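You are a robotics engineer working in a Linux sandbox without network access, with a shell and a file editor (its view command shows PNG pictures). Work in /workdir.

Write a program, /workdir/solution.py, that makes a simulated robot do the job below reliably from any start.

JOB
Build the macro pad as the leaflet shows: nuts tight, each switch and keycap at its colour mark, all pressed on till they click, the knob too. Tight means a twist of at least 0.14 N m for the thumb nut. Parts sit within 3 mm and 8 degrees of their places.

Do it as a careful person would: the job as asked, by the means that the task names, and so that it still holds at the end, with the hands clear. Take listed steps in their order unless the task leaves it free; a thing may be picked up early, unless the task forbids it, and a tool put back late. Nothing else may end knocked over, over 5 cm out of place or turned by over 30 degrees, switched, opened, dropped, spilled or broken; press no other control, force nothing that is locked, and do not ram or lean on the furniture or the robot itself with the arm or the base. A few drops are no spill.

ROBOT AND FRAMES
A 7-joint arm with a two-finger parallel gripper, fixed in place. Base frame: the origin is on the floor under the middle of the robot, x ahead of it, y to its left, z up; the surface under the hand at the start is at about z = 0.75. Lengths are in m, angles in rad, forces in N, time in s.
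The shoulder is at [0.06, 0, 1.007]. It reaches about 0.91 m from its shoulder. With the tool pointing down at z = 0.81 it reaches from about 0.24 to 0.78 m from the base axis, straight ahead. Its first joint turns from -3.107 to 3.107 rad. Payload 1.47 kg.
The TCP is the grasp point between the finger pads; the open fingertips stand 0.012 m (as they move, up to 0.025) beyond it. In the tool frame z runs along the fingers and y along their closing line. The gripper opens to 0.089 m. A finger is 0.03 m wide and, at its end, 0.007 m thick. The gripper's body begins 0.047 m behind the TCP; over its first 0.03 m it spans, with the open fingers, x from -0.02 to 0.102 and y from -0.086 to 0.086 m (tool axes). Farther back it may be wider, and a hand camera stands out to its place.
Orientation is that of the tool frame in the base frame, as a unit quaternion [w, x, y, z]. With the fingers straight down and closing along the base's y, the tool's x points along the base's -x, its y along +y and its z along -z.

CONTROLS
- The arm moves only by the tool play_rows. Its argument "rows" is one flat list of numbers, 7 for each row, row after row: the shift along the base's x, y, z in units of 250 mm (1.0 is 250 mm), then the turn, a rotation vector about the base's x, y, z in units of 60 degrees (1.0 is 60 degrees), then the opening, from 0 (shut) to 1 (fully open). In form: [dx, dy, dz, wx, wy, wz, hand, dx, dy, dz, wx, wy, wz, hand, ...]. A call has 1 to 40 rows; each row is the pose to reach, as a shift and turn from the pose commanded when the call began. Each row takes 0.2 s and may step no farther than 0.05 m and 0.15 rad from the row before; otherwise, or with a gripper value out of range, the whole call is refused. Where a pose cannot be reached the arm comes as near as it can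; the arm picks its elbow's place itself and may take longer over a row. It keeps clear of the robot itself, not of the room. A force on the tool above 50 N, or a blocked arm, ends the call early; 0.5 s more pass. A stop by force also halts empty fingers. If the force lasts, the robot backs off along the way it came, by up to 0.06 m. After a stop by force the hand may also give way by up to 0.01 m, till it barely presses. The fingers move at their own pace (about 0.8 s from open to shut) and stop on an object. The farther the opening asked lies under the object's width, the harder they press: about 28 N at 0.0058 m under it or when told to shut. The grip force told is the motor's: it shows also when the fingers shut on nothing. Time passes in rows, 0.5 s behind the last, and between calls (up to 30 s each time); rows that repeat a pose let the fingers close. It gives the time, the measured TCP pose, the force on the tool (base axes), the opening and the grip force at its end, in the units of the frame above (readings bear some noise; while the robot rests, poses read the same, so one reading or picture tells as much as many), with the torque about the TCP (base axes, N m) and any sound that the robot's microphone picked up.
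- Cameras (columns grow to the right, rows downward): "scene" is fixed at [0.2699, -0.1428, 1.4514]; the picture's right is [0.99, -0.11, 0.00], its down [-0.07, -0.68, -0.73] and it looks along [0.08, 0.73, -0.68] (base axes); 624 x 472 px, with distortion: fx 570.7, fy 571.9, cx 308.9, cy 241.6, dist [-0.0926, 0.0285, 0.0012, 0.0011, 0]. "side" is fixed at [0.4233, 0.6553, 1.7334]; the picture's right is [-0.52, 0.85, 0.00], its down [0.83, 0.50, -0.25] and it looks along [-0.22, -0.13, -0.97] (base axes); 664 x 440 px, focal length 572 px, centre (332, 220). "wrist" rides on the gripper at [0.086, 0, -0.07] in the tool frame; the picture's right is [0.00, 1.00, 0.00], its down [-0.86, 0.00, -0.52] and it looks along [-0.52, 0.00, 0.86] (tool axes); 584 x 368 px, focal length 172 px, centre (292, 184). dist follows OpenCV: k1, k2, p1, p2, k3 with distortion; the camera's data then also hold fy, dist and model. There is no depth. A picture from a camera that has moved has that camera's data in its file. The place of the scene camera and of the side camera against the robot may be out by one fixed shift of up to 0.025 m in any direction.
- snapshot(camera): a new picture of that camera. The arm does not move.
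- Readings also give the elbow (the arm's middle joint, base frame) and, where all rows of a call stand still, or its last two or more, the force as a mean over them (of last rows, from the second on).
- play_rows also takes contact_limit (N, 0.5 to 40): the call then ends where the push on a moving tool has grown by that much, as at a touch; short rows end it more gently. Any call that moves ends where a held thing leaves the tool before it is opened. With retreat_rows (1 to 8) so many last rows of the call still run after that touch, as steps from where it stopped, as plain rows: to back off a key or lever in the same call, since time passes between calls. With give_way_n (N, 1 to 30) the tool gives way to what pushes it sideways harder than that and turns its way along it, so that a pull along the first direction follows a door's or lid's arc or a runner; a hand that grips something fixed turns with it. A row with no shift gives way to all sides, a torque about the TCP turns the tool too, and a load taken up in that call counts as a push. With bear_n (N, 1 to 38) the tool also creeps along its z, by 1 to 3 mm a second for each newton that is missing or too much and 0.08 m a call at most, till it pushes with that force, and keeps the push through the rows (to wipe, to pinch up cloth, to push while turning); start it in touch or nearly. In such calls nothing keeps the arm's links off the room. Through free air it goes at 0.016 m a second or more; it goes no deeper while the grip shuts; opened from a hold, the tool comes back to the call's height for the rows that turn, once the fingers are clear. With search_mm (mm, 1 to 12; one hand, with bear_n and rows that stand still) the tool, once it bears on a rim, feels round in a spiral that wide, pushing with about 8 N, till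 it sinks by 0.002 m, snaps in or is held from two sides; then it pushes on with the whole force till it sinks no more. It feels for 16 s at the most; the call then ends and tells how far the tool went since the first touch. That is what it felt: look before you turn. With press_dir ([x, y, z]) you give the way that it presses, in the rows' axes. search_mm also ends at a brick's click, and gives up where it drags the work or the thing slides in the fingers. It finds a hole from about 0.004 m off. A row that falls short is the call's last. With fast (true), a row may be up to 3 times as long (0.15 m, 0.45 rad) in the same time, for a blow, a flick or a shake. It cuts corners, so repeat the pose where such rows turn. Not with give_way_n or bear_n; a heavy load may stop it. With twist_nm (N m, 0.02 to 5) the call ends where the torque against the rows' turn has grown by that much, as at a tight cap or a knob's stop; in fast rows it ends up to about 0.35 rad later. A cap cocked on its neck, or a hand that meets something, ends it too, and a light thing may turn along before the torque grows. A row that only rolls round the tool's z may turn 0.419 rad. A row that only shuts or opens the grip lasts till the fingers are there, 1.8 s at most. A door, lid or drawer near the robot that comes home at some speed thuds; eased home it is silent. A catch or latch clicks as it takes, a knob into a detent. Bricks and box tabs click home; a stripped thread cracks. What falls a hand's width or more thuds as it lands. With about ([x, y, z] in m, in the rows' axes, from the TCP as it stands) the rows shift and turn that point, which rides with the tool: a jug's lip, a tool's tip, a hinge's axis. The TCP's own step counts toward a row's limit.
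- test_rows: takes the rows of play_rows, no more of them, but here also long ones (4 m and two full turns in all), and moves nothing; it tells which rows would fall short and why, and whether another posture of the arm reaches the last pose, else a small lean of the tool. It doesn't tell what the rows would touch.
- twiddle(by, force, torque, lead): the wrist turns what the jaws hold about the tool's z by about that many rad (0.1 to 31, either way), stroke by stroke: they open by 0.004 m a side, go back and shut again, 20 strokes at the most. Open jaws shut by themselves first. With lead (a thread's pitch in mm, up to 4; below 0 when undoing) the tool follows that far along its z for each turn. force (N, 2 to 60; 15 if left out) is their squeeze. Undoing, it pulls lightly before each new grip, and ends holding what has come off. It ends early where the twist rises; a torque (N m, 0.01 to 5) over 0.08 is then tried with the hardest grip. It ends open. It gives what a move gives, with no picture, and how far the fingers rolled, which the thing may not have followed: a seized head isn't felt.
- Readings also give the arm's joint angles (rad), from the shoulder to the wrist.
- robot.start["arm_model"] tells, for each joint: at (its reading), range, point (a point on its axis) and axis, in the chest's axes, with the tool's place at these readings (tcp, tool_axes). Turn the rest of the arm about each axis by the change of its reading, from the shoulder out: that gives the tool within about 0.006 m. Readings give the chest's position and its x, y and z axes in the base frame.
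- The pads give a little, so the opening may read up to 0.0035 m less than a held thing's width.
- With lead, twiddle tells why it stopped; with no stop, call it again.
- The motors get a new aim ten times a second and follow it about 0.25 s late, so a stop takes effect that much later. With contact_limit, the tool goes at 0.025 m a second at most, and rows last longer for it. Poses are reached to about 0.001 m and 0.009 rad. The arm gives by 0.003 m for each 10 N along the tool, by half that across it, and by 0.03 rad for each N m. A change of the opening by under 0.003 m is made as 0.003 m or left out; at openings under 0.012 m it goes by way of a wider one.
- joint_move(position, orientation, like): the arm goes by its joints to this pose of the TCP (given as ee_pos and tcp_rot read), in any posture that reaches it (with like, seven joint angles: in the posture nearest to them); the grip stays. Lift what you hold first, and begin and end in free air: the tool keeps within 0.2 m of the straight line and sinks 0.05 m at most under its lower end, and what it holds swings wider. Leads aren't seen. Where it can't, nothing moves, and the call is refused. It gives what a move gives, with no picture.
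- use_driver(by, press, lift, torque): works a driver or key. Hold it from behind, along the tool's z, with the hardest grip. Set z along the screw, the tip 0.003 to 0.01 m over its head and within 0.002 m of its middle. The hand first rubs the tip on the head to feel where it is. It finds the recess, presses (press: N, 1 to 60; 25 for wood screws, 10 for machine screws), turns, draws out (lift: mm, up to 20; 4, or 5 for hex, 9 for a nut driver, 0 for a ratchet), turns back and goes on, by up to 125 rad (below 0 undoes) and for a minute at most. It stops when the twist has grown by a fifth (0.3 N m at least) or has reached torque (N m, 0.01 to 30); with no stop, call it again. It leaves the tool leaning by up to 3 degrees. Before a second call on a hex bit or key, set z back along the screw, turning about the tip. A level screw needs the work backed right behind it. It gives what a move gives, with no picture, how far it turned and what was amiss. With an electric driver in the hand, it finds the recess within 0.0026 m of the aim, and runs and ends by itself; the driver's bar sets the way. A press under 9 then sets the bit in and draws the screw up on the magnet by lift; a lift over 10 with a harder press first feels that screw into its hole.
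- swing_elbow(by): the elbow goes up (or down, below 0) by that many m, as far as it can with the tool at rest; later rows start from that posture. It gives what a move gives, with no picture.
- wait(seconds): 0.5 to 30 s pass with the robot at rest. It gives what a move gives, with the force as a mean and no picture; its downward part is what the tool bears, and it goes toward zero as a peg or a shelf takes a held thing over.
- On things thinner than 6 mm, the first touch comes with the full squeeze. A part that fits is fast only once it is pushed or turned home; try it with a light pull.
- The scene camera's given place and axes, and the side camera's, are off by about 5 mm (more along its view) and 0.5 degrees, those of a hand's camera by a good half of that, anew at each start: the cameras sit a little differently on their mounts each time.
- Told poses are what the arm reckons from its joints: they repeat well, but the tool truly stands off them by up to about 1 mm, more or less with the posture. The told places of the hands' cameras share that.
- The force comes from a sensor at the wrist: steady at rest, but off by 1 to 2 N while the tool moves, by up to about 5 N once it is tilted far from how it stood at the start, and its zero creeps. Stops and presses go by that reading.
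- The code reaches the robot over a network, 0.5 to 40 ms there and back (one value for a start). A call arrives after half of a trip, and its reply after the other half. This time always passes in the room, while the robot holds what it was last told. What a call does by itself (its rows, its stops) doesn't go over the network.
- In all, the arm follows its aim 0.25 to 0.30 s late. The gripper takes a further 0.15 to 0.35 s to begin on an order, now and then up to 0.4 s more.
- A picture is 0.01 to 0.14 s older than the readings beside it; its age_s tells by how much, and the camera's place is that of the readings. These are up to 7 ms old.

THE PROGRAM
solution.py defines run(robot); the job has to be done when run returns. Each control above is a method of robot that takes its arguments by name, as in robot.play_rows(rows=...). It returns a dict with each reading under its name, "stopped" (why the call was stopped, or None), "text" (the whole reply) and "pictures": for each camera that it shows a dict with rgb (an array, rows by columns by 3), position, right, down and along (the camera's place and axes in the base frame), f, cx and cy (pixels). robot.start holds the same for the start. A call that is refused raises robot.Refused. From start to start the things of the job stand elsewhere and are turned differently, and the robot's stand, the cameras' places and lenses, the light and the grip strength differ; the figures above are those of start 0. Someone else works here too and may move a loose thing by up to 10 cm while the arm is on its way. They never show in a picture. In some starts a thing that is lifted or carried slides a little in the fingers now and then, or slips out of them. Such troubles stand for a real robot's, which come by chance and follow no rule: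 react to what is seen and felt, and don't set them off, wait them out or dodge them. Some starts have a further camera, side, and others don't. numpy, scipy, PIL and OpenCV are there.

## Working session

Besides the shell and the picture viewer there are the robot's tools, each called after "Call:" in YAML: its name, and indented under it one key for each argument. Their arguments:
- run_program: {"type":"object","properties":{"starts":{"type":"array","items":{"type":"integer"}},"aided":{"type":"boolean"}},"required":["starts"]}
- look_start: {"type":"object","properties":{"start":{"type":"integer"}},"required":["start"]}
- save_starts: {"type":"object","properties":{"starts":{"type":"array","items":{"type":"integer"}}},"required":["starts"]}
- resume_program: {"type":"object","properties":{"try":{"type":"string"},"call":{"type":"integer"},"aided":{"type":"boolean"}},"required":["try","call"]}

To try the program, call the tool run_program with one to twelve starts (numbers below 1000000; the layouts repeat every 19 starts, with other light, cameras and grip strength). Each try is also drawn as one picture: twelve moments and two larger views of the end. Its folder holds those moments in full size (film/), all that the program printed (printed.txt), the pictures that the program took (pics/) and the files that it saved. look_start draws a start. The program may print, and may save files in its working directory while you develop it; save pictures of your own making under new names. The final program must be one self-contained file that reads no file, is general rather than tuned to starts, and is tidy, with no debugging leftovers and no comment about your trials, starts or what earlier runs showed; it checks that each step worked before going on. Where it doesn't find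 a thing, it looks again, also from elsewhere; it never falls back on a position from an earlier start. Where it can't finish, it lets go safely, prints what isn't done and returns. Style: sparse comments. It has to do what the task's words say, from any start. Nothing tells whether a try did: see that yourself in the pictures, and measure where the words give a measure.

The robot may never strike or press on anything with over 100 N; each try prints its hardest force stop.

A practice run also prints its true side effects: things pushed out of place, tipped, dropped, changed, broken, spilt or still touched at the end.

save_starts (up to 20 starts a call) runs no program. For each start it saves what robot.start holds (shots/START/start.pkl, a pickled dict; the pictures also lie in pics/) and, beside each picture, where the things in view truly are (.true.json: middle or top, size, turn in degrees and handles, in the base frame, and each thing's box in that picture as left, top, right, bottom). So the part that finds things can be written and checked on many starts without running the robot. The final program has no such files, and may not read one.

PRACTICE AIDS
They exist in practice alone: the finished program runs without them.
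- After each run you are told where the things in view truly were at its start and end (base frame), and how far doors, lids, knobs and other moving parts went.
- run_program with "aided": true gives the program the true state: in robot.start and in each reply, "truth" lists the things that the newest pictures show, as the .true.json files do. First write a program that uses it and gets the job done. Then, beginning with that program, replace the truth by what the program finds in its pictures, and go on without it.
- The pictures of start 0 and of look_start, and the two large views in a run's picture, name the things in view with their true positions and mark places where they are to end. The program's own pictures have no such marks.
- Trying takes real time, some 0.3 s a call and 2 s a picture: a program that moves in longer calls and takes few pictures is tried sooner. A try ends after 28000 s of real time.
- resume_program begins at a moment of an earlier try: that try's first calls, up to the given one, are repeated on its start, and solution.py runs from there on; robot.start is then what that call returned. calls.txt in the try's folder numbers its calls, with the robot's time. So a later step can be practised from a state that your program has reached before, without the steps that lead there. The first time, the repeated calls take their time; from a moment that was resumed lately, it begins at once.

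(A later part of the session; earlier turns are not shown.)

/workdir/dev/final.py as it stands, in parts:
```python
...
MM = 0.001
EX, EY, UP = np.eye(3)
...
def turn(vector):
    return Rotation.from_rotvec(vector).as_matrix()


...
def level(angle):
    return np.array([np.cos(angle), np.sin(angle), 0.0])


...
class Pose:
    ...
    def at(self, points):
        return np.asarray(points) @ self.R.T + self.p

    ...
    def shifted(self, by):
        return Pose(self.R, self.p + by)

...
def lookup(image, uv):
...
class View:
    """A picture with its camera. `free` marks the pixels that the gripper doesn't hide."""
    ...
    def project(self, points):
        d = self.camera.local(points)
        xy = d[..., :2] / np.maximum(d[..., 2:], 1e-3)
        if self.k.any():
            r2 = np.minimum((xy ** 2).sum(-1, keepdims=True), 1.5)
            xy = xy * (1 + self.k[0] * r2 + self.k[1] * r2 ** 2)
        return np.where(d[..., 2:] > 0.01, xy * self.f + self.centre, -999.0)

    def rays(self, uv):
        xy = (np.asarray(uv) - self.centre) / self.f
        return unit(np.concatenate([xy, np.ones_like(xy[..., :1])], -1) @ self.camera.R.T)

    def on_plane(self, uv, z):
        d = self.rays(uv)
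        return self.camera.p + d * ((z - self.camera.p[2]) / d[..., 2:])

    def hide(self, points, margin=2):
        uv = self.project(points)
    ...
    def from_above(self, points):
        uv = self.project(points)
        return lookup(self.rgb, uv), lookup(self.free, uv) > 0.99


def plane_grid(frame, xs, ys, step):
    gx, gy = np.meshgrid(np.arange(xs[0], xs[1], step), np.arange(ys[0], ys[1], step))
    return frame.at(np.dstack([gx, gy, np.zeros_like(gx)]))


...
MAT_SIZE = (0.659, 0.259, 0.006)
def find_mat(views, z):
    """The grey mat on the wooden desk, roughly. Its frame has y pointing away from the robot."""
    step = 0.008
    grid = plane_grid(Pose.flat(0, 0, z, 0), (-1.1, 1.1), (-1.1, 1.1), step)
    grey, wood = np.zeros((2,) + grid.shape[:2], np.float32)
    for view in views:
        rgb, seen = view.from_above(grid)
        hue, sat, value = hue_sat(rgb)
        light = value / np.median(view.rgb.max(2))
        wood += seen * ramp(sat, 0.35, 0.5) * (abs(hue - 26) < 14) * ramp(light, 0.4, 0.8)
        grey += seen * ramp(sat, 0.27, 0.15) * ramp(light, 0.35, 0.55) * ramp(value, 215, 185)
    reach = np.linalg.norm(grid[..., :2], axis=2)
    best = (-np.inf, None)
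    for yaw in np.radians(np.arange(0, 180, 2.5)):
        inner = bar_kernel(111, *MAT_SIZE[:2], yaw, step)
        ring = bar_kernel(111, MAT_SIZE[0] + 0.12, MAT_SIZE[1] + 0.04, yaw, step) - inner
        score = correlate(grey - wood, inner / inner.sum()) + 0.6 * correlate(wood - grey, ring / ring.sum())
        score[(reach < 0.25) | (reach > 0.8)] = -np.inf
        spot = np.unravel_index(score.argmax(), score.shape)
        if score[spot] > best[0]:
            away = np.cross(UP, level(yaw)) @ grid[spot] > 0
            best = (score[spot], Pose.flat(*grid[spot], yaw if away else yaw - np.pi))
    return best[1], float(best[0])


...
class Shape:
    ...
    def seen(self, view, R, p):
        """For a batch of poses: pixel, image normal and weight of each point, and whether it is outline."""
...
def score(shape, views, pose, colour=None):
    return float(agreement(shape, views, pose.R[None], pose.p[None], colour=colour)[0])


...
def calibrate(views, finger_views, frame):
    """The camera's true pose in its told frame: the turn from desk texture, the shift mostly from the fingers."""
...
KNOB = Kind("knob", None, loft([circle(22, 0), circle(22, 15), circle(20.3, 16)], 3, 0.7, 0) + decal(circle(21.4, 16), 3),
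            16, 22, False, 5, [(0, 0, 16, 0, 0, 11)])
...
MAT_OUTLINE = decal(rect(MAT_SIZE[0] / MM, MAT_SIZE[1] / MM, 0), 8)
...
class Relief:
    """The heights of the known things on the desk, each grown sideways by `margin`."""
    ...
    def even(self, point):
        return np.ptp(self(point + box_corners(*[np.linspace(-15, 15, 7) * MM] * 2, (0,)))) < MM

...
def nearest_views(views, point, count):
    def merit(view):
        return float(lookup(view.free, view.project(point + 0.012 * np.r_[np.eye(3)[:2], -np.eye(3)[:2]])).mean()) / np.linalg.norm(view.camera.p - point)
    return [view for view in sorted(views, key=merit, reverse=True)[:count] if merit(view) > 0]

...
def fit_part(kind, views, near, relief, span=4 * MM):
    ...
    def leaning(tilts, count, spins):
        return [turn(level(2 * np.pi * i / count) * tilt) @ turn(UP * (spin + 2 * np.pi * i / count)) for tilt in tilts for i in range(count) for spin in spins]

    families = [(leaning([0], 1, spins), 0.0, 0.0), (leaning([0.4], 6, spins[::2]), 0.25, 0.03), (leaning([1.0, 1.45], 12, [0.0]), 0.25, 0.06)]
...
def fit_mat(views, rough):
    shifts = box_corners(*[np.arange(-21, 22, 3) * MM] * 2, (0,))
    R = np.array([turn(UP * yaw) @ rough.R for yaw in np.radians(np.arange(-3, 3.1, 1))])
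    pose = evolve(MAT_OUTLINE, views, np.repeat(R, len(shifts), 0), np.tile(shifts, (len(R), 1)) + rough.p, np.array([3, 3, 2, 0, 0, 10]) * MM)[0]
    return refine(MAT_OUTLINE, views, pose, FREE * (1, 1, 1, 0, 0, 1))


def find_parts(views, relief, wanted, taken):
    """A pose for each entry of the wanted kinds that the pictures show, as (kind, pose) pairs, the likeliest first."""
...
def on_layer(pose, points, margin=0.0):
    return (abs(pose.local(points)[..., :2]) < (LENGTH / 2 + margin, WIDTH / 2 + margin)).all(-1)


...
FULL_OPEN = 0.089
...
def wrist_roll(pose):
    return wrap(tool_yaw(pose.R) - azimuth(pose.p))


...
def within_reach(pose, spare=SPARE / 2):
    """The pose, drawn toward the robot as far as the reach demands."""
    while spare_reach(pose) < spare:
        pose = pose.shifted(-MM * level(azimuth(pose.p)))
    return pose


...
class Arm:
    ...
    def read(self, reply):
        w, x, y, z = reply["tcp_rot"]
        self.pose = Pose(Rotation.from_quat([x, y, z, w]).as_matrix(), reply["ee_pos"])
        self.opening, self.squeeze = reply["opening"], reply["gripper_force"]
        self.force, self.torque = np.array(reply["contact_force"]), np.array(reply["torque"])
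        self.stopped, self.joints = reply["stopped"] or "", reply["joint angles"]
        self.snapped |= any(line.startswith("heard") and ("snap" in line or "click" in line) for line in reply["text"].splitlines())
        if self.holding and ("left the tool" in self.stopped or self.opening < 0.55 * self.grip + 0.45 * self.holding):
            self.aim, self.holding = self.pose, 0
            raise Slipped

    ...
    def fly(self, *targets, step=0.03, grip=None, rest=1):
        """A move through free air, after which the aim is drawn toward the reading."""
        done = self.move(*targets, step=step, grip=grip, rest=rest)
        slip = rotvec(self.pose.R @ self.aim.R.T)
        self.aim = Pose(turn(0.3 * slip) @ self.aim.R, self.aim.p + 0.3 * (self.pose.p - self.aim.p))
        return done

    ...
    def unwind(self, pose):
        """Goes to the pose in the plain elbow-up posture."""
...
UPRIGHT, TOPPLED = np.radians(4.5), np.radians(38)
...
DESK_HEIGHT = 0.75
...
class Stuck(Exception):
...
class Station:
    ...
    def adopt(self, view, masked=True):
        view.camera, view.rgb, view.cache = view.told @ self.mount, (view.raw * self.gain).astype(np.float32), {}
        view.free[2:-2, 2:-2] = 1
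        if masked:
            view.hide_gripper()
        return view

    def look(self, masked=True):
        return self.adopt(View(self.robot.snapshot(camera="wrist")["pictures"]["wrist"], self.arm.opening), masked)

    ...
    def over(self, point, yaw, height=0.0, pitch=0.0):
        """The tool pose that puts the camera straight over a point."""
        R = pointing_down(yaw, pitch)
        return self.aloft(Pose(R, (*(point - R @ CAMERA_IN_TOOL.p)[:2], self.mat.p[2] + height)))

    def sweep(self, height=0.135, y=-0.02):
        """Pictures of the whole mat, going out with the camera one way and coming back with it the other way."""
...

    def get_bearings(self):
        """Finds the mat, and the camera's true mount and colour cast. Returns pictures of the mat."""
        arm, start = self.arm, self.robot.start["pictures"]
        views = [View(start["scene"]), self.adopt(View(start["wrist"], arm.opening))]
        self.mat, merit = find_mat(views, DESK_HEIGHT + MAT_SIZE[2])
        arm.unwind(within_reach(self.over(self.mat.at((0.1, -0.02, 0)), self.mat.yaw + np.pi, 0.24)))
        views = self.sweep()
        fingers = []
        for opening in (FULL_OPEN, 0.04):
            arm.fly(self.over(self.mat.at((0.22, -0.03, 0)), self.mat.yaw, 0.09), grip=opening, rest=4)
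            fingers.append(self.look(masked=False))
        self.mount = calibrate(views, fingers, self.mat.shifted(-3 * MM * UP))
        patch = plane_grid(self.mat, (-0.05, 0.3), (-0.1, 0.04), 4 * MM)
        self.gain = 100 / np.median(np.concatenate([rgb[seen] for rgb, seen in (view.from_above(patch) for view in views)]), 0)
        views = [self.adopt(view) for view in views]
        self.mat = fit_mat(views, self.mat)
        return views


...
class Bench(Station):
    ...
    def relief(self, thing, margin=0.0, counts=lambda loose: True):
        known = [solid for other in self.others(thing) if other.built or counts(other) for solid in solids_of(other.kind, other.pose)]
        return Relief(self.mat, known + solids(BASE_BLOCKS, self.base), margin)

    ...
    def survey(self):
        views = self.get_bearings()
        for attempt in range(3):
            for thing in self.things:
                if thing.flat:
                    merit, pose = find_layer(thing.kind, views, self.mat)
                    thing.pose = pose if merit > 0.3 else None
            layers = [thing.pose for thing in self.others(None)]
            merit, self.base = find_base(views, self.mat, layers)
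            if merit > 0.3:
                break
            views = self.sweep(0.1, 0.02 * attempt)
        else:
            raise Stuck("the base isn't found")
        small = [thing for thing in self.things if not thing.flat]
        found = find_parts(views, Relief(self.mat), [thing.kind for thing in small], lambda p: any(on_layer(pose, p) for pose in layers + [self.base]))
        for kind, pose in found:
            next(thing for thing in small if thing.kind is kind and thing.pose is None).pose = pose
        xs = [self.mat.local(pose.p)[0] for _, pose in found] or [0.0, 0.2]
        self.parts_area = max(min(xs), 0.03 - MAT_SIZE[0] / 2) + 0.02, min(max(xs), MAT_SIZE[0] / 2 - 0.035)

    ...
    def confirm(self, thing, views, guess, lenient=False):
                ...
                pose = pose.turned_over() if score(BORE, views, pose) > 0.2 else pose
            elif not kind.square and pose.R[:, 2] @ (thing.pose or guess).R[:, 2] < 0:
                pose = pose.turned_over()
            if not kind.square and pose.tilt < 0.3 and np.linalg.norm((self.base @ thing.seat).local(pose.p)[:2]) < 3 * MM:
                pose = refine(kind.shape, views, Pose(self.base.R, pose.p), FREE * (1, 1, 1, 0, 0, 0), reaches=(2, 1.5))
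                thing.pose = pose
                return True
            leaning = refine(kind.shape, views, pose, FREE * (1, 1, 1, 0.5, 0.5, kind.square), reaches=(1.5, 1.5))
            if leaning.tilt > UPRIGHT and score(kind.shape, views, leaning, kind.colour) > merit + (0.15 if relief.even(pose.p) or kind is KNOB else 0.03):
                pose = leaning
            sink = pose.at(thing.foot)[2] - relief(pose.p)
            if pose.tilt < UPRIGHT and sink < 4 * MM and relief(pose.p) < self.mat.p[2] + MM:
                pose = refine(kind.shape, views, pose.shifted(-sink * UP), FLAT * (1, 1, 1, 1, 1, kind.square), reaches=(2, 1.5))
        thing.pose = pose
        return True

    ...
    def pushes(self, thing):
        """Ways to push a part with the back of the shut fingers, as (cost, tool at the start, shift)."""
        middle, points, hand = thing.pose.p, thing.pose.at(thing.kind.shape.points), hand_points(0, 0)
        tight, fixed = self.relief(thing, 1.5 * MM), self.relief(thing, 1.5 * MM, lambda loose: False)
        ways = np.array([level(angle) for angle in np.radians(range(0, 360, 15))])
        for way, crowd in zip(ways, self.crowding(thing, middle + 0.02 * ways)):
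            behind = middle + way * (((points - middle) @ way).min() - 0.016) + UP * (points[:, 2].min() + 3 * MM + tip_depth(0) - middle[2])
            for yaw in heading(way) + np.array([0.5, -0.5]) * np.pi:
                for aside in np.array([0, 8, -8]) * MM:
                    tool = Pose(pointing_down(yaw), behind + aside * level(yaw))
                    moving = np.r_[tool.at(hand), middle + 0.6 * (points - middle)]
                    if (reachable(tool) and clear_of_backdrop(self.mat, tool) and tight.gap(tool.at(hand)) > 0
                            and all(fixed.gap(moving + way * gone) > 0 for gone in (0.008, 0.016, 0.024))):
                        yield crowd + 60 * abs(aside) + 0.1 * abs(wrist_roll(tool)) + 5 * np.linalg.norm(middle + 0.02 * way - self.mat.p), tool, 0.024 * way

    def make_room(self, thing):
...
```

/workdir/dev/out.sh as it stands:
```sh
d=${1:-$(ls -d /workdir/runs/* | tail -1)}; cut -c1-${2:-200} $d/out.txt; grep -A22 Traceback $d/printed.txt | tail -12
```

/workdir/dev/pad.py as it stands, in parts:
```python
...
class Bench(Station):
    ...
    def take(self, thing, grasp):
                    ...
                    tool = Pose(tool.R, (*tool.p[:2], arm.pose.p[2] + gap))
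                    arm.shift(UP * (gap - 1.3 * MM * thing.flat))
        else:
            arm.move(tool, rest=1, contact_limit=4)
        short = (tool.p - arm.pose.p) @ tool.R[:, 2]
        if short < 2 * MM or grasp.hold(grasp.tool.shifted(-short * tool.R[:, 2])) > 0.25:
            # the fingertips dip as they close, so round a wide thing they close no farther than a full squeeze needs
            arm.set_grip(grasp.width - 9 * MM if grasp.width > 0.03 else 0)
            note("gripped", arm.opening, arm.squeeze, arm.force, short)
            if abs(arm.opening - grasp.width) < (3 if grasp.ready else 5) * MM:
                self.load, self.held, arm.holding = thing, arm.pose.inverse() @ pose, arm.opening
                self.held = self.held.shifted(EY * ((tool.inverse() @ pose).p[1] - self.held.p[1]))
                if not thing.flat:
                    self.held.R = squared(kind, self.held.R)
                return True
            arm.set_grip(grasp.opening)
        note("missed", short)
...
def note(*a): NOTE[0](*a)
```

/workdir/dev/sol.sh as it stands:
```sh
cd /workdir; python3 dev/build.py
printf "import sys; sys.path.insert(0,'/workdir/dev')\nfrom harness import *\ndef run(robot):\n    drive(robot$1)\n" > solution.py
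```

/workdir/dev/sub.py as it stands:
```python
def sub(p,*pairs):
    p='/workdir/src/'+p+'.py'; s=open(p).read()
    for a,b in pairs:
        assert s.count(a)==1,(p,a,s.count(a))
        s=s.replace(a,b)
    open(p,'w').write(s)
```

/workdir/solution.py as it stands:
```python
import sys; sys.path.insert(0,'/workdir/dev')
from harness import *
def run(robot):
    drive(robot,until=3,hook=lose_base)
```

```bash
cd /workdir && for s in 133 136; do bash dev/out.sh runs/045_start$s 150 | grep -v "  #\|hover" | sed -n '7,40p'; echo; done
```

```text
27/12 missing []
36/16 pad 0.77 0.68 [0.1 -0 0]y0.1t[0 0]
36/16 bases [353.1 552.3 755]y-44.9t[0 0] [354.6 551.2 755.3]y-45.0t[0 0] 0.32
BASE LOST
-- circuit board call 36 43s
40/18 confirm circuit board 0.81 [85.2 785.7 762.9]y-49.8t[-1 -1]
40/18 grasp True 2.64 0.35 54.0m 64.0m [52.7 -0 26.7]y180.0t[0 16]v
44/19 touched [0.2 0.2 -1.7]mm 2.3m
46/19 gripped 44.8m 2.80 [1 -0.1 3.4] -1.2m
47/19 missed -1.2m
-- circuit board call 48 52s
53/21 confirm circuit board 0.84 [79.8 778.7 764]y-53.9t[-1.7 2]
53/21 grasp True 1.26 0.35 54.0m 64.0m [11.7 0 26.4]y180.0t[0 24]v
57/22 touched [0.4 -0.6 -2.2]mm 2.4m
59/22 gripped 54.0m 27.20 [-0.2 -1 1.9] -0.7m
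64/23 pad 44.8m -0.11 [0.1 -5 0]y0.4t[0 0]
85/33 find pad 0.78 [354.3 551.5 755.4]y-45.0t[0 0]
89/34 pad 0.55 0.64 [-0.7 -0.3 0]y-0.2t[0 0]
92/35 in hand 0.79 [-0 0.3 0.6]y0.1t[-0.1 -0.6]
96/35 try [0 0 0]mm [-0.4 -0.3 -11.1]y-0.1t[-0.3 0.1] [0 -0.7 -0.2] False
97/36 in hand 0.78 [0.1 0.2 0.6]y-0.2t[-0.1 -0.3]
104/38 confirm circuit board 0.58 [354.8 551.4 768.6]y-45.0t[0.1 -0]
104/38 BUILT circuit board
-- spacer call 104 89s
108/40 confirm spacer 0.91 [10.7 686.8 760.9]y132.0t[-7.8 8.6]
108/40 grasp True 1.50 1.00 15.2m 25.2m [0 19.4 21.8]y180.0t[-0 0]v
113/41 missed 5.7m
-- spacer call 114 97s
119/43 confirm spacer 0.90 [10.9 686.4 760.7]y132.0t[-7.3 8.3]
119/43 grasp True 3.94 0.47 15.2m 25.2m [-22.2 19.4 25.1]y-0.0t[-0 -16]v
124/44 gripped 15.2m 28.10 [0.2 -0.4 0] 0.1m
130/45 pad 0.83 0.82 [-0.4 0.2 0]y0.0t[0 0]
134/46 in hand 0.91 [0.7 -0.7 0.1]y-0.3t[-0.5 -0.2]
137/46 try [0 0 0]mm [-0.2 0.1 -8.6]y-0.2t[0 -0.2] [-0.4 0.5 0.1] False

27/12 missing []
36/16 pad 0.77 0.66 [-0.6 0.2 0]y-0.0t[0 0]
36/16 bases [317.4 446 754.9]y-45.0t[0 0] [318.6 445.4 755.5]y-45.0t[0 0] 0.33
BASE LOST
-- circuit board call 36 42s
40/18 confirm circuit board 0.81 [27.2 651.3 764.4]y-65.7t[-0.2 -0.3]
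40/18 grasp True 1.80 1.00 54.0m 64.0m [-45 0 18.8]y-180.0t[-0 -0]v
45/19 gripped 54.1m 23.80 [0.1 -0.3 0.1] -0.2m
50/20 pad -1.9m -49.2m [0.6 -0.1 0]y-0.8t[0 0]
72/30 find pad 0.80 [319.3 444.5 755.2]y-45.0t[0 0]
76/31 pad 0.59 0.61 [-0.8 0.8 0]y0.1t[0 0]
80/32 in hand 0.69 [-0.2 -0.2 0.8]y0.4t[1 0]
84/32 try [0 0 0]mm [-0.9 -0.1 -10.6]y-0.3t[0.2 0.3] [-0.4 0.5 -0.8] False
85/33 in hand 0.74 [-0.4 0.5 -0.1]y-0.2t[0.5 -0.1]
92/35 confirm circuit board 0.57 [319.4 445.1 768.4]y-44.9t[0.2 -0.4]
92/35 BUILT circuit board
-- spacer call 92 77s
96/37 confirm spacer 0.89 [13.1 507.7 762.8]y-45.0t[-1.2 0.9]
96/37 grasp True 0.0m 1.00 54.0m 64.0m [0 0 18.8]y180.0t[0 0]v
101/38 gripped 54.1m 19.20 [-0.4 -0.3 0.3] 0.2m
106/39 pad 0.76 0.83 [-0.5 -0.3 0]y0.0t[0 0]
110/40 in hand 0.87 [0.2 0.5 -0.6]y0.0t[-1.7 0.2]
112/40 try [0 0 0]mm [-0.3 -0.2 0.8]y0.1t[-0.2 0.2] [-0.2 0.3 -0.2] True
115/40 try [0.9 0.3 -1.2]mm [0.8 0.7 1.2]y0.1t[-0.2 0.1] [0 -0.3 0.1] True
120/40 try [-0.8 0.3 -1]mm [-0.5 0.1 0]y-0.4t[0.1 -0.2] [-0.4 0.3 -0.5] True
122/41 in hand 0.88 [0.2 0.2 -0.1]y-0.1t[0.6 -0]
125/41 try [-1 0.4 -0.3]mm [-0.7 0.9 -9.5]y0.0t[-0.2 0] [-0.1 0 -0.4] False
126/42 in hand 0.84 [-0.1 -0.3 -0.1]y-0.0t[-0.4 0.1]
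133/44 confirm spacer 0.89 [319 445.1 770.8]y-45.1t[-0.6 0.5]
133/44 BUILT spacer
-- switch plate call 133 100s
137/46 confirm switch plate 0.73 [75.3 568.5 763]y-45.0t[-0 0.3]
137/46 grasp True 0.0m 1.00 54.0m 64.0m [0 -0 18.8]y-180.0t[0 -0]v
142/47 gripped 54.1m 19.60 [0.4 0.4 -0.1] 0.0m
```

```bash
cd /workdir && cat dev/build.py; python3 dev/build.py; wc -l dev/final.py; python3 -m pyflakes dev/final.py 2>&1 | head; grep -n "note\|NOTE\|print" dev/final.py; awk 'length>150' dev/final.py | wc -l; cat src/d_calib.py
python3 - <<'E'
import ast
src=open('/workdir/dev/final.py').read(); T=ast.parse(src)
# unused locals and unused globals / methods
for f in ast.walk(T):
    if isinstance(f,ast.FunctionDef):
        st={n.id for n in ast.walk(f) if isinstance(n,ast.Name) and isinstance(n.ctx,ast.Store)}|{a.arg for a in f.args.args}
        ld={n.id for n in ast.walk(f) if isinstance(n,ast.Name) and isinstance(n.ctx,ast.Load)}
        u=st-ld-{'_','self'}
        if u: print(f.name,u)
names={n.id for n in ast.walk(T) if isinstance(n,ast.Name) and isinstance(n.ctx,ast.Load)}|{n.attr for n in ast.walk(T) if isinstance(n,ast.Attribute) and isinstance(n.ctx,ast.Load)}
for n in ast.walk(T):
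    if isinstance(n,(ast.FunctionDef,ast.ClassDef)) and n.name not in names and not n.name.startswith('__'): print('unused def',n.name)
    if isinstance(n,ast.Attribute) and isinstance(n.ctx,ast.Store) and n.attr not in names: print('unused attr',n.attr)
for n in T.body:
    if isinstance(n,ast.Assign):
        for x in ast.walk(n):
            if isinstance(x,ast.Name) and isinstance(x.ctx,ast.Store) and x.id not in names: print('unused global',x.id)
E
```

```text
import glob,re
src=''.join(open(f).read() for f in sorted(glob.glob('/workdir/src/*.py'))).rstrip()+'\n'
open('/workdir/dev/pad.py','w').write(src+'\nNOTE=[lambda *a:None]\ndef note(*a): NOTE[0](*a)\n')
open('/workdir/dev/final.py','w').write(''.join(l for l in src.splitlines(True) if not l.lstrip().startswith('note(')))
1859 dev/final.py
python3.13: No module named pyflakes
1856:        print("The macro pad is built.")
1858:        print(f"Stopped: {reason}. Not done:", ", ".join(thing.kind.name for thing in job.things if not thing.built))
5
# ---------------------------------------------------------------- the hand camera's true mount

def finger_shape(opening):
    half, tip, rows = opening / 2, tip_depth(opening), []
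    lines = (((15.8, 3, -2), (15.8, 6, -2)), ((15.8, 7, -4), (15.8, 7, -16)), ((11, 0.2, -1), (-11, 0.2, -1)), ((-14.3, 0.2, -6), (-14.4, 0.2, -30)))
    for s in (-1, 1):
        for line in lines:
            ends = [np.array([x * MM, s * (half + y * MM), tip + z * MM]) for x, y, z in line]
            rows += edge_rows(*ends, EX, 0 * EX, 0.7 * MM, 0, 0)
    return Shape(rows)


def tracks(views, frame):
    """Pairs of pixels that show the same spot of the desk in two pictures."""
    step, pairs = 0.001, []
    xs, ys = (-0.5, 0.5), (-0.2, 0.3)
    grid = plane_grid(frame, xs, ys, step)
    flats = []
    for view in views:
        rgb, seen = view.from_above(grid)
        seen &= np.linalg.norm(grid[..., :2] - view.camera.p[:2], axis=2) < 0.27
        grey = np.log(rgb.mean(2) + 20)
        detail = np.clip(128 + 250 * (grey - cv2.GaussianBlur(grey, (0, 0), 4)), 0, 255).astype(np.uint8)
        flats.append((detail, cv2.erode(seen.astype(np.uint8), np.ones((21, 21)))))
    for i, (a, a_seen) in enumerate(flats):
        for j, (b, b_seen) in enumerate(flats[:i]):
            corners = cv2.goodFeaturesToTrack(a, 150, 0.03, 7, mask=a_seen & b_seen, blockSize=7)
            if corners is None:
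                continue
            there, ok, error = cv2.calcOpticalFlowPyrLK(a, b, corners, None, winSize=(15, 15), maxLevel=2)
            back = cv2.calcOpticalFlowPyrLK(b, a, there, None, winSize=(15, 15), maxLevel=2)[0]
            good = (ok[:, 0] > 0) & (error[:, 0] < 14) & (np.linalg.norm(back - corners, axis=2)[:, 0] < 0.3)
            good &= np.linalg.norm(there - corners, axis=2)[:, 0] < 14
            spots = [frame.at(np.c_[uv[good, 0] * step + (xs[0], ys[0]), np.zeros(good.sum())]) for uv in (corners, there)]
            pairs.append((i, j, views[i].project(spots[0]), views[j].project(spots[1])))
    return pairs


def calibrate(views, finger_views, frame):
    """The camera's true pose in its told frame: the turn from desk texture, the shift mostly from the fingers."""
    pairs = tracks(views, frame)
    mount = Pose(np.eye(3), np.zeros(3))
    for reach in (0, 10, 6, 3, 2, 1.5):
        marks = []
        for view in finger_views if reach else ():
            view.camera = view.told @ mount
            X, normal, offset, weight = edge_offsets(finger_shape(view.opening), view, view.tool, reach)
            marks.append((view, X, normal, (view.project(X) * normal).sum(1) + offset, np.sqrt(weight)))

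        def misfit(x):
            trial = Pose(turn(x[3:]), x[:3])
            for view in list(views) + list(finger_views):
                view.camera = view.told @ trial
            out = [x / (0.02, 0.02, 0.02, 0.04, 0.04, 0.04) * (1 if reach else (50, 50, 50, 1, 1, 1))]
            for i, j, a, b in pairs:
                a, b, base = views[i].rays(a), views[j].rays(b), views[j].camera.p - views[i].camera.p
                lever = np.sqrt((np.cross(base, a) ** 2).sum(1) + (np.cross(base, b) ** 2).sum(1))
                out.append(np.cross(a, b) @ base / lever * views[i].f[0])
            for view, X, normal, wanted, weight in marks:
                out.append(((view.project(X) * normal).sum(1) - wanted) * weight / 2)
            return np.concatenate(out)

        x = least_squares(misfit, np.r_[mount.p, rotvec(mount.R)], loss="cauchy", f_scale=max(0.25, reach / 5), x_scale=0.001).x
        mount = Pose(turn(x[3:]), x[:3])
    return mount


get_bearings {'merit'}
unlikely {'R'}
unused def run
unused def on_plane
unused attr squeeze
unused global _
unused global _
```

```bash
cd /workdir && grep -h " mat " runs/03[2-5]_*/out.txt runs/045*/out.txt | awk '{ if ($3 ~ /^\[/) printf "%s | ", $7; else printf "%s ", $3 }'; echo; grep -h " mat " runs/045*/out.txt; awk 'length>150 {print FILENAME": "FNR": "length}' src/*.py
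```

```text
2.15 0.79 | 2.13 0.78 | 2.18 0.76 | 2.08 0.78 | 2.09 0.74 | 2.28 0.68 | 1.83 0.77 | 1.83 0.79 | 1.81 0.82 | 2.24 0.76 | 2.17 0.74 | 1.87 0.75 | 1.88 0.77 | 2.13 0.78 | 2.07 0.79 | 1.87 0.74 | 2.31 0.77 | 2.25 0.79 | 1.91 0.74 | 2.16 0.83 | 1.81 0.82 | 1.57 0.77 | 1.91 0.74 | 2.07 0.80 | 1.90 0.76 | 1.63 0.74 | 2.18 0.75 | 1.98 0.73 | 2.06 0.78 | 1.82 0.74 | 
0/0 mat 2.06 [260 516 756]y-45.0t[0 0]
27/12 mat [251.4 534.4 755.4]y-45.0t[0 0] 0.78 [-0.5 1.6 -0.1]y0.0t[0.1 0.1]
0/0 mat 1.82 [212 420 756]y-45.0t[0 0]
27/12 mat [216.2 427.5 755.2]y-45.0t[0 0] 0.74 [1.9 -0.8 -0.2]y-0.3t[0 0.2]
src/e_parts.py: 131: 154
src/e_parts.py: 196: 160
src/h_bench.py: 46: 151
src/h_bench.py: 92: 155
src/h_bench.py: 141: 157
```

```bash
cd /workdir && python3 - <<'E'
import sys; sys.path.insert(0,'dev')
from sub import sub
s=open('src/g_eyes.py').read()
i=s.index("    def get_bearings(self):")
s=s[:i]+'''    def tune_camera(self, views):
        """Takes the camera's true mount and colour cast from pictures of the mat and of the fingers."""
        fingers = []
        for opening in (FULL_OPEN, 0.04):
            self.arm.fly(self.over(self.mat.at((0.22, -0.03, 0)), self.mat.yaw, 0.09), grip=opening, rest=4)
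            fingers.append(self.look(masked=False))
        self.mount = calibrate(views, fingers, self.mat.shifted(-3 * MM * UP))
        patch = plane_grid(self.mat, (-0.05, 0.3), (-0.1, 0.04), 4 * MM)
        self.gain = self.gain * 100 / np.median(np.concatenate([rgb[seen] for rgb, seen in (view.from_above(patch) for view in views)]), 0)
        return [self.adopt(view) for view in views]

    def get_bearings(self):
        """Finds the mat and returns pictures of it."""
        start = self.robot.start["pictures"]
        views = [self.adopt(View(start["wrist"], self.arm.opening))]
        for _ in range(3):
            self.mat = find_mat([View(start["scene"])] + views, DESK_HEIGHT + MAT_SIZE[2])
            note("mat", self.mat)
            self.arm.unwind(within_reach(self.over(self.mat.at((0.1, -0.02, 0)), self.mat.yaw + np.pi, 0.24)))
            views = self.tune_camera(self.sweep())
            self.mat = fit_mat(views, self.mat)
            note("mat", self.mat, score(MAT_OUTLINE, views, self.mat), self.mount)
            if score(MAT_OUTLINE, views, self.mat) > 0.35:
                return views
        raise Stuck("the mat isn't found")


'''
open('src/g_eyes.py','w').write(s)
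sub('b_view',("    return best[1], float(best[0])\n","    return best[1]\n"),
('''    def on_plane(self, uv, z):
        d = self.rays(uv)
        return self.camera.p + d * ((z - self.camera.p[2]) / d[..., 2:])

''',''))
sub('f_arm',('''        self.opening, self.squeeze = reply["opening"], reply["gripper_force"]
''','''        self.opening = reply["opening"]
'''))
sub('h_bench',("arm.opening, arm.squeeze, arm.force, short","arm.opening, arm.force, short"),
("""        found = find_parts(views, Relief(self.mat), [thing.kind for thing in small], lambda p: any(on_layer(pose, p) for pose in layers + [self.base]))
""","""        found = find_parts(views, Relief(self.mat), [thing.kind for thing in small],
                           lambda point: any(on_layer(pose, point) for pose in layers + [self.base]))
"""),
("""            if leaning.tilt > UPRIGHT and score(kind.shape, views, leaning, kind.colour) > merit + (0.15 if relief.even(pose.p) or kind is KNOB else 0.03):
""","""            doubt = 0.15 if relief.even(pose.p) or kind is KNOB else 0.03
            if leaning.tilt > UPRIGHT and score(kind.shape, views, leaning, kind.colour) > merit + doubt:
"""),
("""                        yield crowd + 60 * abs(aside) + 0.1 * abs(wrist_roll(tool)) + 5 * np.linalg.norm(middle + 0.02 * way - self.mat.p), tool, 0.024 * way
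""","""                        cost = crowd + 60 * abs(aside) + 0.1 * abs(wrist_roll(tool)) + 5 * np.linalg.norm(middle + 0.02 * way - self.mat.p)
                        yield cost, tool, 0.024 * way
"""))
sub('e_parts',("""        return float(lookup(view.free, view.project(point + 0.012 * np.r_[np.eye(3)[:2], -np.eye(3)[:2]])).mean()) / np.linalg.norm(view.camera.p - point)
""","""        seen = lookup(view.free, view.project(point + 0.012 * np.array([EX, EY, -EX, -EY])))
        return float(seen.mean()) / np.linalg.norm(view.camera.p - point)

"""),
("""        return [turn(level(2 * np.pi * i / count) * tilt) @ turn(UP * (spin + 2 * np.pi * i / count)) for tilt in tilts for i in range(count) for spin in spins]
""","""        ways = 2 * np.pi * np.arange(count) / count
        return [turn(level(way) * tilt) @ turn(UP * (spin + way)) for tilt in tilts for way in ways for spin in spins]
"""))
E
python3 dev/build.py; grep -n "squeeze\|on_plane" dev/final.py dev/rec.py; python3 - <<'E'
import re
s=open('/workdir/dev/final.py').read()
L=s.split('\n')
for i,l in enumerate(L):
    if (l.startswith('def ') or l.startswith('class ') or l.startswith('# ----')) and not (L[i-1]=='' and (L[i-2]=='' or L[i-2].startswith('# ---'))): print('before',i,l[:50])
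    if i>2 and l=='' and L[i-1]=='' and L[i-2]=='' : print('triple',i)
E
grep -n "#" dev/final.py | grep -v "# -----" | cut -c1-170
```

```text
dev/final.py:1416:            # the fingertips dip as they close, so round a wide thing they close no farther than a full squeeze needs
triple 505
triple 506
423:# hue, its tolerance, and the saturation at which a pixel begins to count and counts fully
514:# heights over the underside of the base
551:# the knob's side mirrors what it stands on, so its top counts twice
719:            # a switch shows a bright stem, or else its dark underside
988:# how far the finger's back stands from its pad, at which height over the tip
1308:            # a knob on its top shows its bore; else the two ends of a round part look alike
1406:            # a thin hold: take the height from a touch on the support
1416:            # the fingertips dip as they close, so round a wide thing they close no farther than a full squeeze needs
1532:    # The pad lies loose on the mat, so its place is checked before each part goes on.
1623:    # Layers
1659:    # Nuts
1712:            # the thread takes from one face only, and a nut that fell may lie on the other
1721:        # beside the encoder's shaft the fingertips must ride high
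1747:                # a weak grip rides over the knurl before the full twist, so a lesser one counts if it comes back
1758:    # Switches, keycaps and the knob
1801:    # The whole job
```

```bash
cd /workdir && sed -i 's|^open(./workdir/dev/final.py.*|open("/workdir/dev/final.py","w").write(re.sub(r"\\n{4,}","\\n\\n\\n","".join(l for l in src.splitlines(True) if not l.lstrip().startswith("note("))))|' dev/build.py && bash dev/sol.sh "" && python3 -c "import ast;ast.parse(open('/workdir/dev/final.py').read())" && cat dev/sum.sh
```

```text
# compact summary of a batch: bash dev/sum.sh 033
for d in /workdir/runs/$1_*; do echo "== $(basename $d) $(tail -2 $d/out.txt | tr '\n' ' ' | cut -c1-110) $(grep -c Traceback $d/printed.txt)tb"
 python3 - $d <<'P'
import sys,re,collections
L=open(sys.argv[1]+'/out.txt').read().splitlines(); A=collections.OrderedDict(); ev=[]
for l in L:
    if l.startswith('--'):
        n=l[3:].split(' call ')[0]; A.setdefault(n,[]).append(l.split(' call ')[1].split()[0])
    m=re.match(r'(\d+)/\d+ (SLIPPED|search [a-z]|find pad|missed|no grasp|twin|held fast|snagged|fly stopped|twisted|missing \[\')',l)
    if m: ev.append(m.group(1)+':'+m.group(2).replace(' ','_'))
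print('   ',' '.join(f"{n.replace(' ','_')}@{','.join(c)}" for n,c in A.items() if len(c)>1+(n=='thumb nut')),'|',' '.join(ev[:30]),'| tries',sum(' try ' in l for l in L))
P
done
```

Call:
run_program:
  starts: [131,132,135,138,141,144]

```text
start 131: the program ran to its end; ended at 1101 s after 724 calls; force stops 0; side effects: none; picture: runs/046_start131/film.png
truly, at the start (base frame, m): circuit board middle [0.201, 0.606, 0.769], turned -143.0 degrees; spacer frame middle [0.083, 0.437, 0.766], turned -45.0 degrees; switch plate middle [0.144, 0.498, 0.765], turned -45.0 degrees; thumb nut middle [0.486, 0.241, 0.761], turned 71.0 degrees; thumb nut middle [0.571, 0.241, 0.761], turned -134.0 degrees; red key switch middle [0.387, 0.284, 0.764], turned 53.0 degrees; orange key switch middle [0.269, 0.415, 0.764], turned -169.0 degrees; yellow key switch middle [0.426, 0.207, 0.764], turned -169.0 degrees; green key switch middle [0.333, 0.33, 0.764], turned -19.0 degrees; blue key switch middle [0.373, 0.248, 0.764], turned -56.0 degrees; purple key switch middle [0.321, 0.266, 0.764], turned -20.0 degrees; red keycap middle [0.207, 0.279, 0.761], turned 123.0 degrees; orange keycap middle [0.338, 0.166, 0.761], turned -156.0 degrees; yellow keycap middle [0.243, 0.212, 0.76], turned -156.0 degrees; green keycap middle [0.4, 0.099, 0.761], turned 122.0 degrees; blue keycap middle [0.229, 0.33, 0.761], turned -161.0 degrees
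truly, at the end (base frame, m): circuit board middle [0.389, 0.375, 0.779], turned -45.0 degrees; spacer frame middle [0.39, 0.374, 0.774], turned -45.0 degrees; switch plate middle [0.39, 0.374, 0.776], turned -45.0 degrees; thumb nut middle [0.466, 0.309, 0.783], turned 105.0 degrees; thumb nut middle [0.324, 0.452, 0.783], turned 87.0 degrees; red key switch middle [0.339, 0.425, 0.78], turned 45.0 degrees; orange key switch middle [0.355, 0.409, 0.78], turned -45.0 degrees; yellow key switch middle [0.371, 0.393, 0.78], turned -45.0 degrees; green key switch middle [0.387, 0.377, 0.78], turned 135.0 degrees; blue key switch middle [0.402, 0.361, 0.78], turned -45.0 degrees; purple key switch middle [0.418, 0.345, 0.78], turned 135.0 degrees; red keycap middle [0.339, 0.425, 0.79], turned 135.0 degrees; orange keycap middle [0.355, 0.409, 0.79], turned -135.0 degrees; yellow keycap middle [0.371, 0.393, 0.79], turned -135.0 degrees; green keycap middle [0.387, 0.377, 0.79], turned -45.0 degrees; blue keycap middle [0.402, 0.361, 0.79], turned -136.0 degrees

start 132: the program ran to its end; ended at 1260 s after 777 calls; force stops 0; side effects: none; picture: runs/046_start132/film.png
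truly, at the start (base frame, m): circuit board middle [0.212, 0.81, 0.773], turned 149.0 degrees; spacer frame middle [0.154, 0.649, 0.766], turned -45.0 degrees; switch plate middle [0.22, 0.703, 0.765], turned -47.0 degrees; thumb nut middle [0.578, 0.468, 0.761], turned -45.0 degrees; thumb nut middle [0.64, 0.479, 0.761], turned 50.0 degrees; red key switch middle [0.459, 0.463, 0.764], turned -52.0 degrees; orange key switch middle [0.322, 0.564, 0.764], turned 20.0 degrees; yellow key switch middle [0.512, 0.407, 0.764], turned -45.0 degrees; green key switch middle [0.385, 0.564, 0.764], turned 135.0 degrees; blue key switch middle [0.47, 0.395, 0.764], turned -83.0 degrees; purple key switch middle [0.406, 0.513, 0.764], turned -45.0 degrees; red keycap middle [0.322, 0.489, 0.761], turned -125.0 degrees; orange keycap middle [0.428, 0.393, 0.761], turned -45.0 degrees; yellow keycap middle [0.332, 0.439, 0.761], turned 173.0 degrees; green keycap middle [0.463, 0.357, 0.761], turned -45.0 degrees; blue keycap middle [0.27, 0.499, 0.761], turned 75.0 degrees
truly, at the end (base frame, m): circuit board middle [0.457, 0.585, 0.779], turned -46.0 degrees; spacer frame middle [0.458, 0.585, 0.774], turned -46.0 degrees; switch plate middle [0.457, 0.585, 0.776], turned -46.0 degrees; thumb nut middle [0.534, 0.519, 0.783], turned 33.0 degrees; thumb nut middle [0.393, 0.663, 0.783], turned 29.0 degrees; red key switch middle [0.407, 0.637, 0.78], turned 44.0 degrees; orange key switch middle [0.423, 0.621, 0.78], turned 44.0 degrees; yellow key switch middle [0.439, 0.605, 0.78], turned -46.0 degrees; green key switch middle [0.454, 0.589, 0.78], turned 134.0 degrees; blue key switch middle [0.47, 0.572, 0.78], turned -46.0 degrees; purple key switch middle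 [0.486, 0.556, 0.78], turned -46.0 degrees; red keycap middle [0.407, 0.637, 0.79], turned -46.0 degrees; orange keycap middle [0.423, 0.621, 0.79], turned -46.0 degrees; yellow keycap middle [0.439, 0.605, 0.79], turned -135.0 degrees; green keycap middle [0.454, 0.589, 0.79], turned -46.0 degrees; blue keycap middle [0.47, 0.572, 0.79], turned -136.0 degrees

start 135: the program ran to its end; ended at 1205 s after 732 calls; force stops 0; side effects: none; picture: runs/046_start135/film.png
truly, at the start (base frame, m): circuit board middle [0.185, 0.764, 0.77], turned 7.0 degrees; spacer frame middle [0.13, 0.563, 0.763], turned -45.0 degrees; switch plate middle [0.145, 0.64, 0.765], turned -45.0 degrees; thumb nut middle [0.527, 0.449, 0.76], turned 148.0 degrees; thumb nut middle [0.484, 0.325, 0.761], turned -116.0 degrees; red key switch middle [0.371, 0.407, 0.764], turned -45.0 degrees; orange key switch middle [0.265, 0.466, 0.764], turned 137.0 degrees; yellow key switch middle [0.442, 0.336, 0.764], turned -45.0 degrees; green key switch middle [0.3, 0.477, 0.764], turned -45.0 degrees; blue key switch middle [0.406, 0.371, 0.764], turned -45.0 degrees; purple key switch middle [0.322, 0.421, 0.764], turned 83.0 degrees; red keycap middle [0.247, 0.384, 0.761], turned -64.0 degrees; orange keycap middle [0.299, 0.299, 0.761], turned 161.0 degrees; yellow keycap middle [0.286, 0.393, 0.761], turned -45.0 degrees; green keycap middle [0.377, 0.311, 0.761], turned 172.0 degrees; blue keycap middle [0.151, 0.437, 0.759], turned 174.0 degrees
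truly, at the end (base frame, m): circuit board middle [0.389, 0.516, 0.779], turned -45.0 degrees; spacer frame middle [0.389, 0.516, 0.774], turned -45.0 degrees; switch plate middle [0.389, 0.515, 0.776], turned -45.0 degrees; thumb nut middle [0.322, 0.592, 0.783], turned -116.0 degrees; thumb nut middle [0.466, 0.45, 0.783], turned -37.0 degrees; red key switch middle [0.338, 0.566, 0.78], turned 135.0 degrees; orange key switch middle [0.354, 0.55, 0.78], turned 135.0 degrees; green key switch middle [0.386, 0.518, 0.78], turned -45.0 degrees; blue key switch middle [0.402, 0.503, 0.78], turned -45.0 degrees; purple key switch middle [0.418, 0.487, 0.78], turned 135.0 degrees; red keycap middle [0.338, 0.566, 0.79], turned 45.0 degrees; orange keycap middle [0.354, 0.55, 0.79], turned -135.0 degrees; yellow keycap middle [0.37, 0.534, 0.79], turned -45.0 degrees; green keycap middle [0.386, 0.518, 0.79], turned -45.0 degrees; blue keycap middle [0.402, 0.503, 0.79], turned 45.0 degrees; purple keycap middle [0.418, 0.487, 0.79], turned -45.0 degrees

start 138: the program ran to its end; ended at 1236 s after 782 calls; force stops 0; side effects: none; picture: runs/046_start138/film.png
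truly, at the start (base frame, m): circuit board middle [0.328, 0.604, 0.775], turned -63.0 degrees; spacer frame middle [0.258, 0.514, 0.766], turned 134.0 degrees; switch plate middle [0.286, 0.569, 0.765], turned -45.0 degrees; thumb nut middle [0.649, 0.327, 0.761], turned -45.0 degrees; thumb nut middle [0.696, 0.303, 0.761], turned -157.0 degrees; red key switch middle [0.513, 0.336, 0.764], turned -45.0 degrees; orange key switch middle [0.405, 0.415, 0.764], turned -36.0 degrees; yellow key switch middle [0.568, 0.226, 0.764], turned 116.0 degrees; green key switch middle [0.442, 0.407, 0.764], turned -45.0 degrees; blue key switch middle [0.548, 0.301, 0.764], turned -45.0 degrees; purple key switch middle [0.518, 0.384, 0.764], turned -58.0 degrees; red keycap middle [0.364, 0.298, 0.759], turned -145.0 degrees; orange keycap middle [0.438, 0.225, 0.759], turned -60.0 degrees; yellow keycap middle [0.428, 0.322, 0.761], turned -45.0 degrees; green keycap middle [0.481, 0.208, 0.761], turned -12.0 degrees; blue keycap middle [0.331, 0.336, 0.76], turned -159.0 degrees
truly, at the end (base frame, m): circuit board middle [0.53, 0.445, 0.779], turned -45.0 degrees; spacer frame middle [0.529, 0.444, 0.774], turned -45.0 degrees; switch plate middle [0.529, 0.444, 0.776], turned -45.0 degrees; thumb nut middle [0.606, 0.379, 0.783], turned 21.0 degrees; thumb nut middle [0.464, 0.522, 0.783], turned -80.0 degrees; red key switch middle [0.478, 0.495, 0.78], turned 45.0 degrees; orange key switch middle [0.494, 0.479, 0.78], turned -45.0 degrees; yellow key switch middle [0.51, 0.463, 0.78], turned 135.0 degrees; green key switch middle [0.526, 0.447, 0.78], turned -45.0 degrees; blue key switch middle [0.542, 0.431, 0.78], turned 45.0 degrees; purple key switch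 middle [0.558, 0.415, 0.78], turned 45.0 degrees; red keycap middle [0.478, 0.495, 0.79], turned -136.0 degrees; orange keycap middle [0.494, 0.479, 0.79], turned -45.0 degrees; yellow keycap middle [0.51, 0.463, 0.79], turned -45.0 degrees; green keycap middle [0.526, 0.447, 0.79], turned 135.0 degrees; blue keycap middle [0.542, 0.431, 0.79], turned -135.0 degrees

start 141: the program ran to its end; ended at 1089 s after 674 calls; force stops 0; side effects: none; picture: runs/046_start141/film.png
truly, at the start (base frame, m): circuit board middle [0.739, 0.474, 0.769], turned -124.0 degrees; spacer frame middle [0.538, 0.405, 0.766], turned 95.0 degrees; switch plate middle [0.605, 0.4, 0.765], turned -90.0 degrees; thumb nut middle [0.641, -0.055, 0.761], turned -94.0 degrees; thumb nut middle [0.624, -0.119, 0.761], turned 160.0 degrees; red key switch middle [0.571, 0.096, 0.764], turned -10.0 degrees; orange key switch middle [0.6, 0.225, 0.764], turned -90.0 degrees; yellow key switch middle [0.6, -0.025, 0.764], turned -90.0 degrees; green key switch middle [0.571, 0.205, 0.764], turned 176.0 degrees; blue key switch middle [0.578, 0.009, 0.764], turned -4.0 degrees; purple key switch middle [0.6, 0.125, 0.764], turned -90.0 degrees; red keycap middle [0.514, 0.193, 0.761], turned 15.0 degrees; orange keycap middle [0.478, 0.028, 0.761], turned -47.0 degrees; yellow keycap middle [0.468, 0.149, 0.759], turned -105.0 degrees; green keycap middle [0.505, -0.051, 0.761], turned 37.0 degrees; blue keycap middle [0.535, 0.24, 0.761], turned 152.0 degrees
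truly, at the end (base frame, m): circuit board middle [0.688, 0.139, 0.779], turned -91.0 degrees; spacer frame middle [0.688, 0.139, 0.774], turned -91.0 degrees; switch plate middle [0.688, 0.14, 0.776], turned -91.0 degrees; thumb nut middle [0.695, 0.039, 0.783], turned -65.0 degrees; thumb nut middle [0.697, 0.241, 0.783], turned -146.0 degrees; red key switch middle [0.689, 0.212, 0.78], turned 89.0 degrees; orange key switch middle [0.688, 0.189, 0.78], turned 89.0 degrees; yellow key switch middle [0.688, 0.167, 0.78], turned 0.0 degrees; green key switch middle [0.688, 0.144, 0.78], turned -91.0 degrees; blue key switch middle [0.688, 0.122, 0.78], turned -1.0 degrees; purple key switch middle [0.687, 0.099, 0.78], turned -1.0 degrees; red keycap middle [0.689, 0.212, 0.79], turned 89.0 degrees; orange keycap middle [0.688, 0.189, 0.79], turned 89.0 degrees; yellow keycap middle [0.688, 0.167, 0.79], turned -90.0 degrees; green keycap middle [0.688, 0.144, 0.79], turned 179.0 degrees; blue keycap middle [0.688, 0.122, 0.79], turned 180.0 degrees

start 144: the program ran to its end; ended at 1110 s after 962 calls; force stops 0; side effects: none; picture: runs/046_start144/film.png
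truly, at the start (base frame, m): circuit board middle [0.163, 0.61, 0.775], turned -47.0 degrees; spacer frame middle [0.119, 0.543, 0.766], turned -45.0 degrees; switch plate middle [0.18, 0.605, 0.765], turned -45.0 degrees; thumb nut middle [0.543, 0.362, 0.761], turned -45.0 degrees; thumb nut middle [0.579, 0.288, 0.761], turned 75.0 degrees; red key switch middle [0.379, 0.355, 0.764], turned -107.0 degrees; orange key switch middle [0.301, 0.477, 0.764], turned -45.0 degrees; yellow key switch middle [0.477, 0.301, 0.764], turned -45.0 degrees; green key switch middle [0.337, 0.457, 0.764], turned 101.0 degrees; blue key switch middle [0.431, 0.318, 0.764], turned 109.0 degrees; purple key switch middle [0.409, 0.424, 0.764], turned -153.0 degrees; red keycap middle [0.286, 0.392, 0.761], turned -45.0 degrees; orange keycap middle [0.385, 0.258, 0.761], turned 172.0 degrees; yellow keycap middle [0.255, 0.337, 0.759], turned -177.0 degrees; green keycap middle [0.402, 0.214, 0.761], turned -13.0 degrees; blue keycap middle [0.209, 0.395, 0.761], turned 62.0 degrees
truly, at the end (base frame, m): circuit board middle [0.209, 0.593, 0.771], turned -45.0 degrees; spacer frame middle [0.12, 0.543, 0.766], turned -45.0 degrees; switch plate middle [0.434, 0.462, 0.78], turned -42.0 degrees; thumb nut middle [0.543, 0.362, 0.761], turned -45.0 degrees; thumb nut middle [0.579, 0.288, 0.761], turned 75.0 degrees; red key switch middle [0.38, 0.355, 0.764], turned -107.0 degrees; orange key switch middle [0.301, 0.477, 0.764], turned -45.0 degrees; yellow key switch middle [0.478, 0.301, 0.764], turned -45.0 degrees; green key switch middle [0.337, 0.457, 0.764], turned 101.0 degrees; blue key switch middle [0.432, 0.319, 0.764], turned 109.0 degrees; purple key switch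 middle [0.409, 0.424, 0.764], turned -153.0 degrees; red keycap middle [0.287, 0.393, 0.761], turned -45.0 degrees; orange keycap middle [0.386, 0.259, 0.761], turned 172.0 degrees; yellow keycap middle [0.251, 0.333, 0.759], turned -166.0 degrees; green keycap middle [0.402, 0.214, 0.761], turned -13.0 degrees; blue keycap middle [0.209, 0.395, 0.761], turned 60.0 degrees
```

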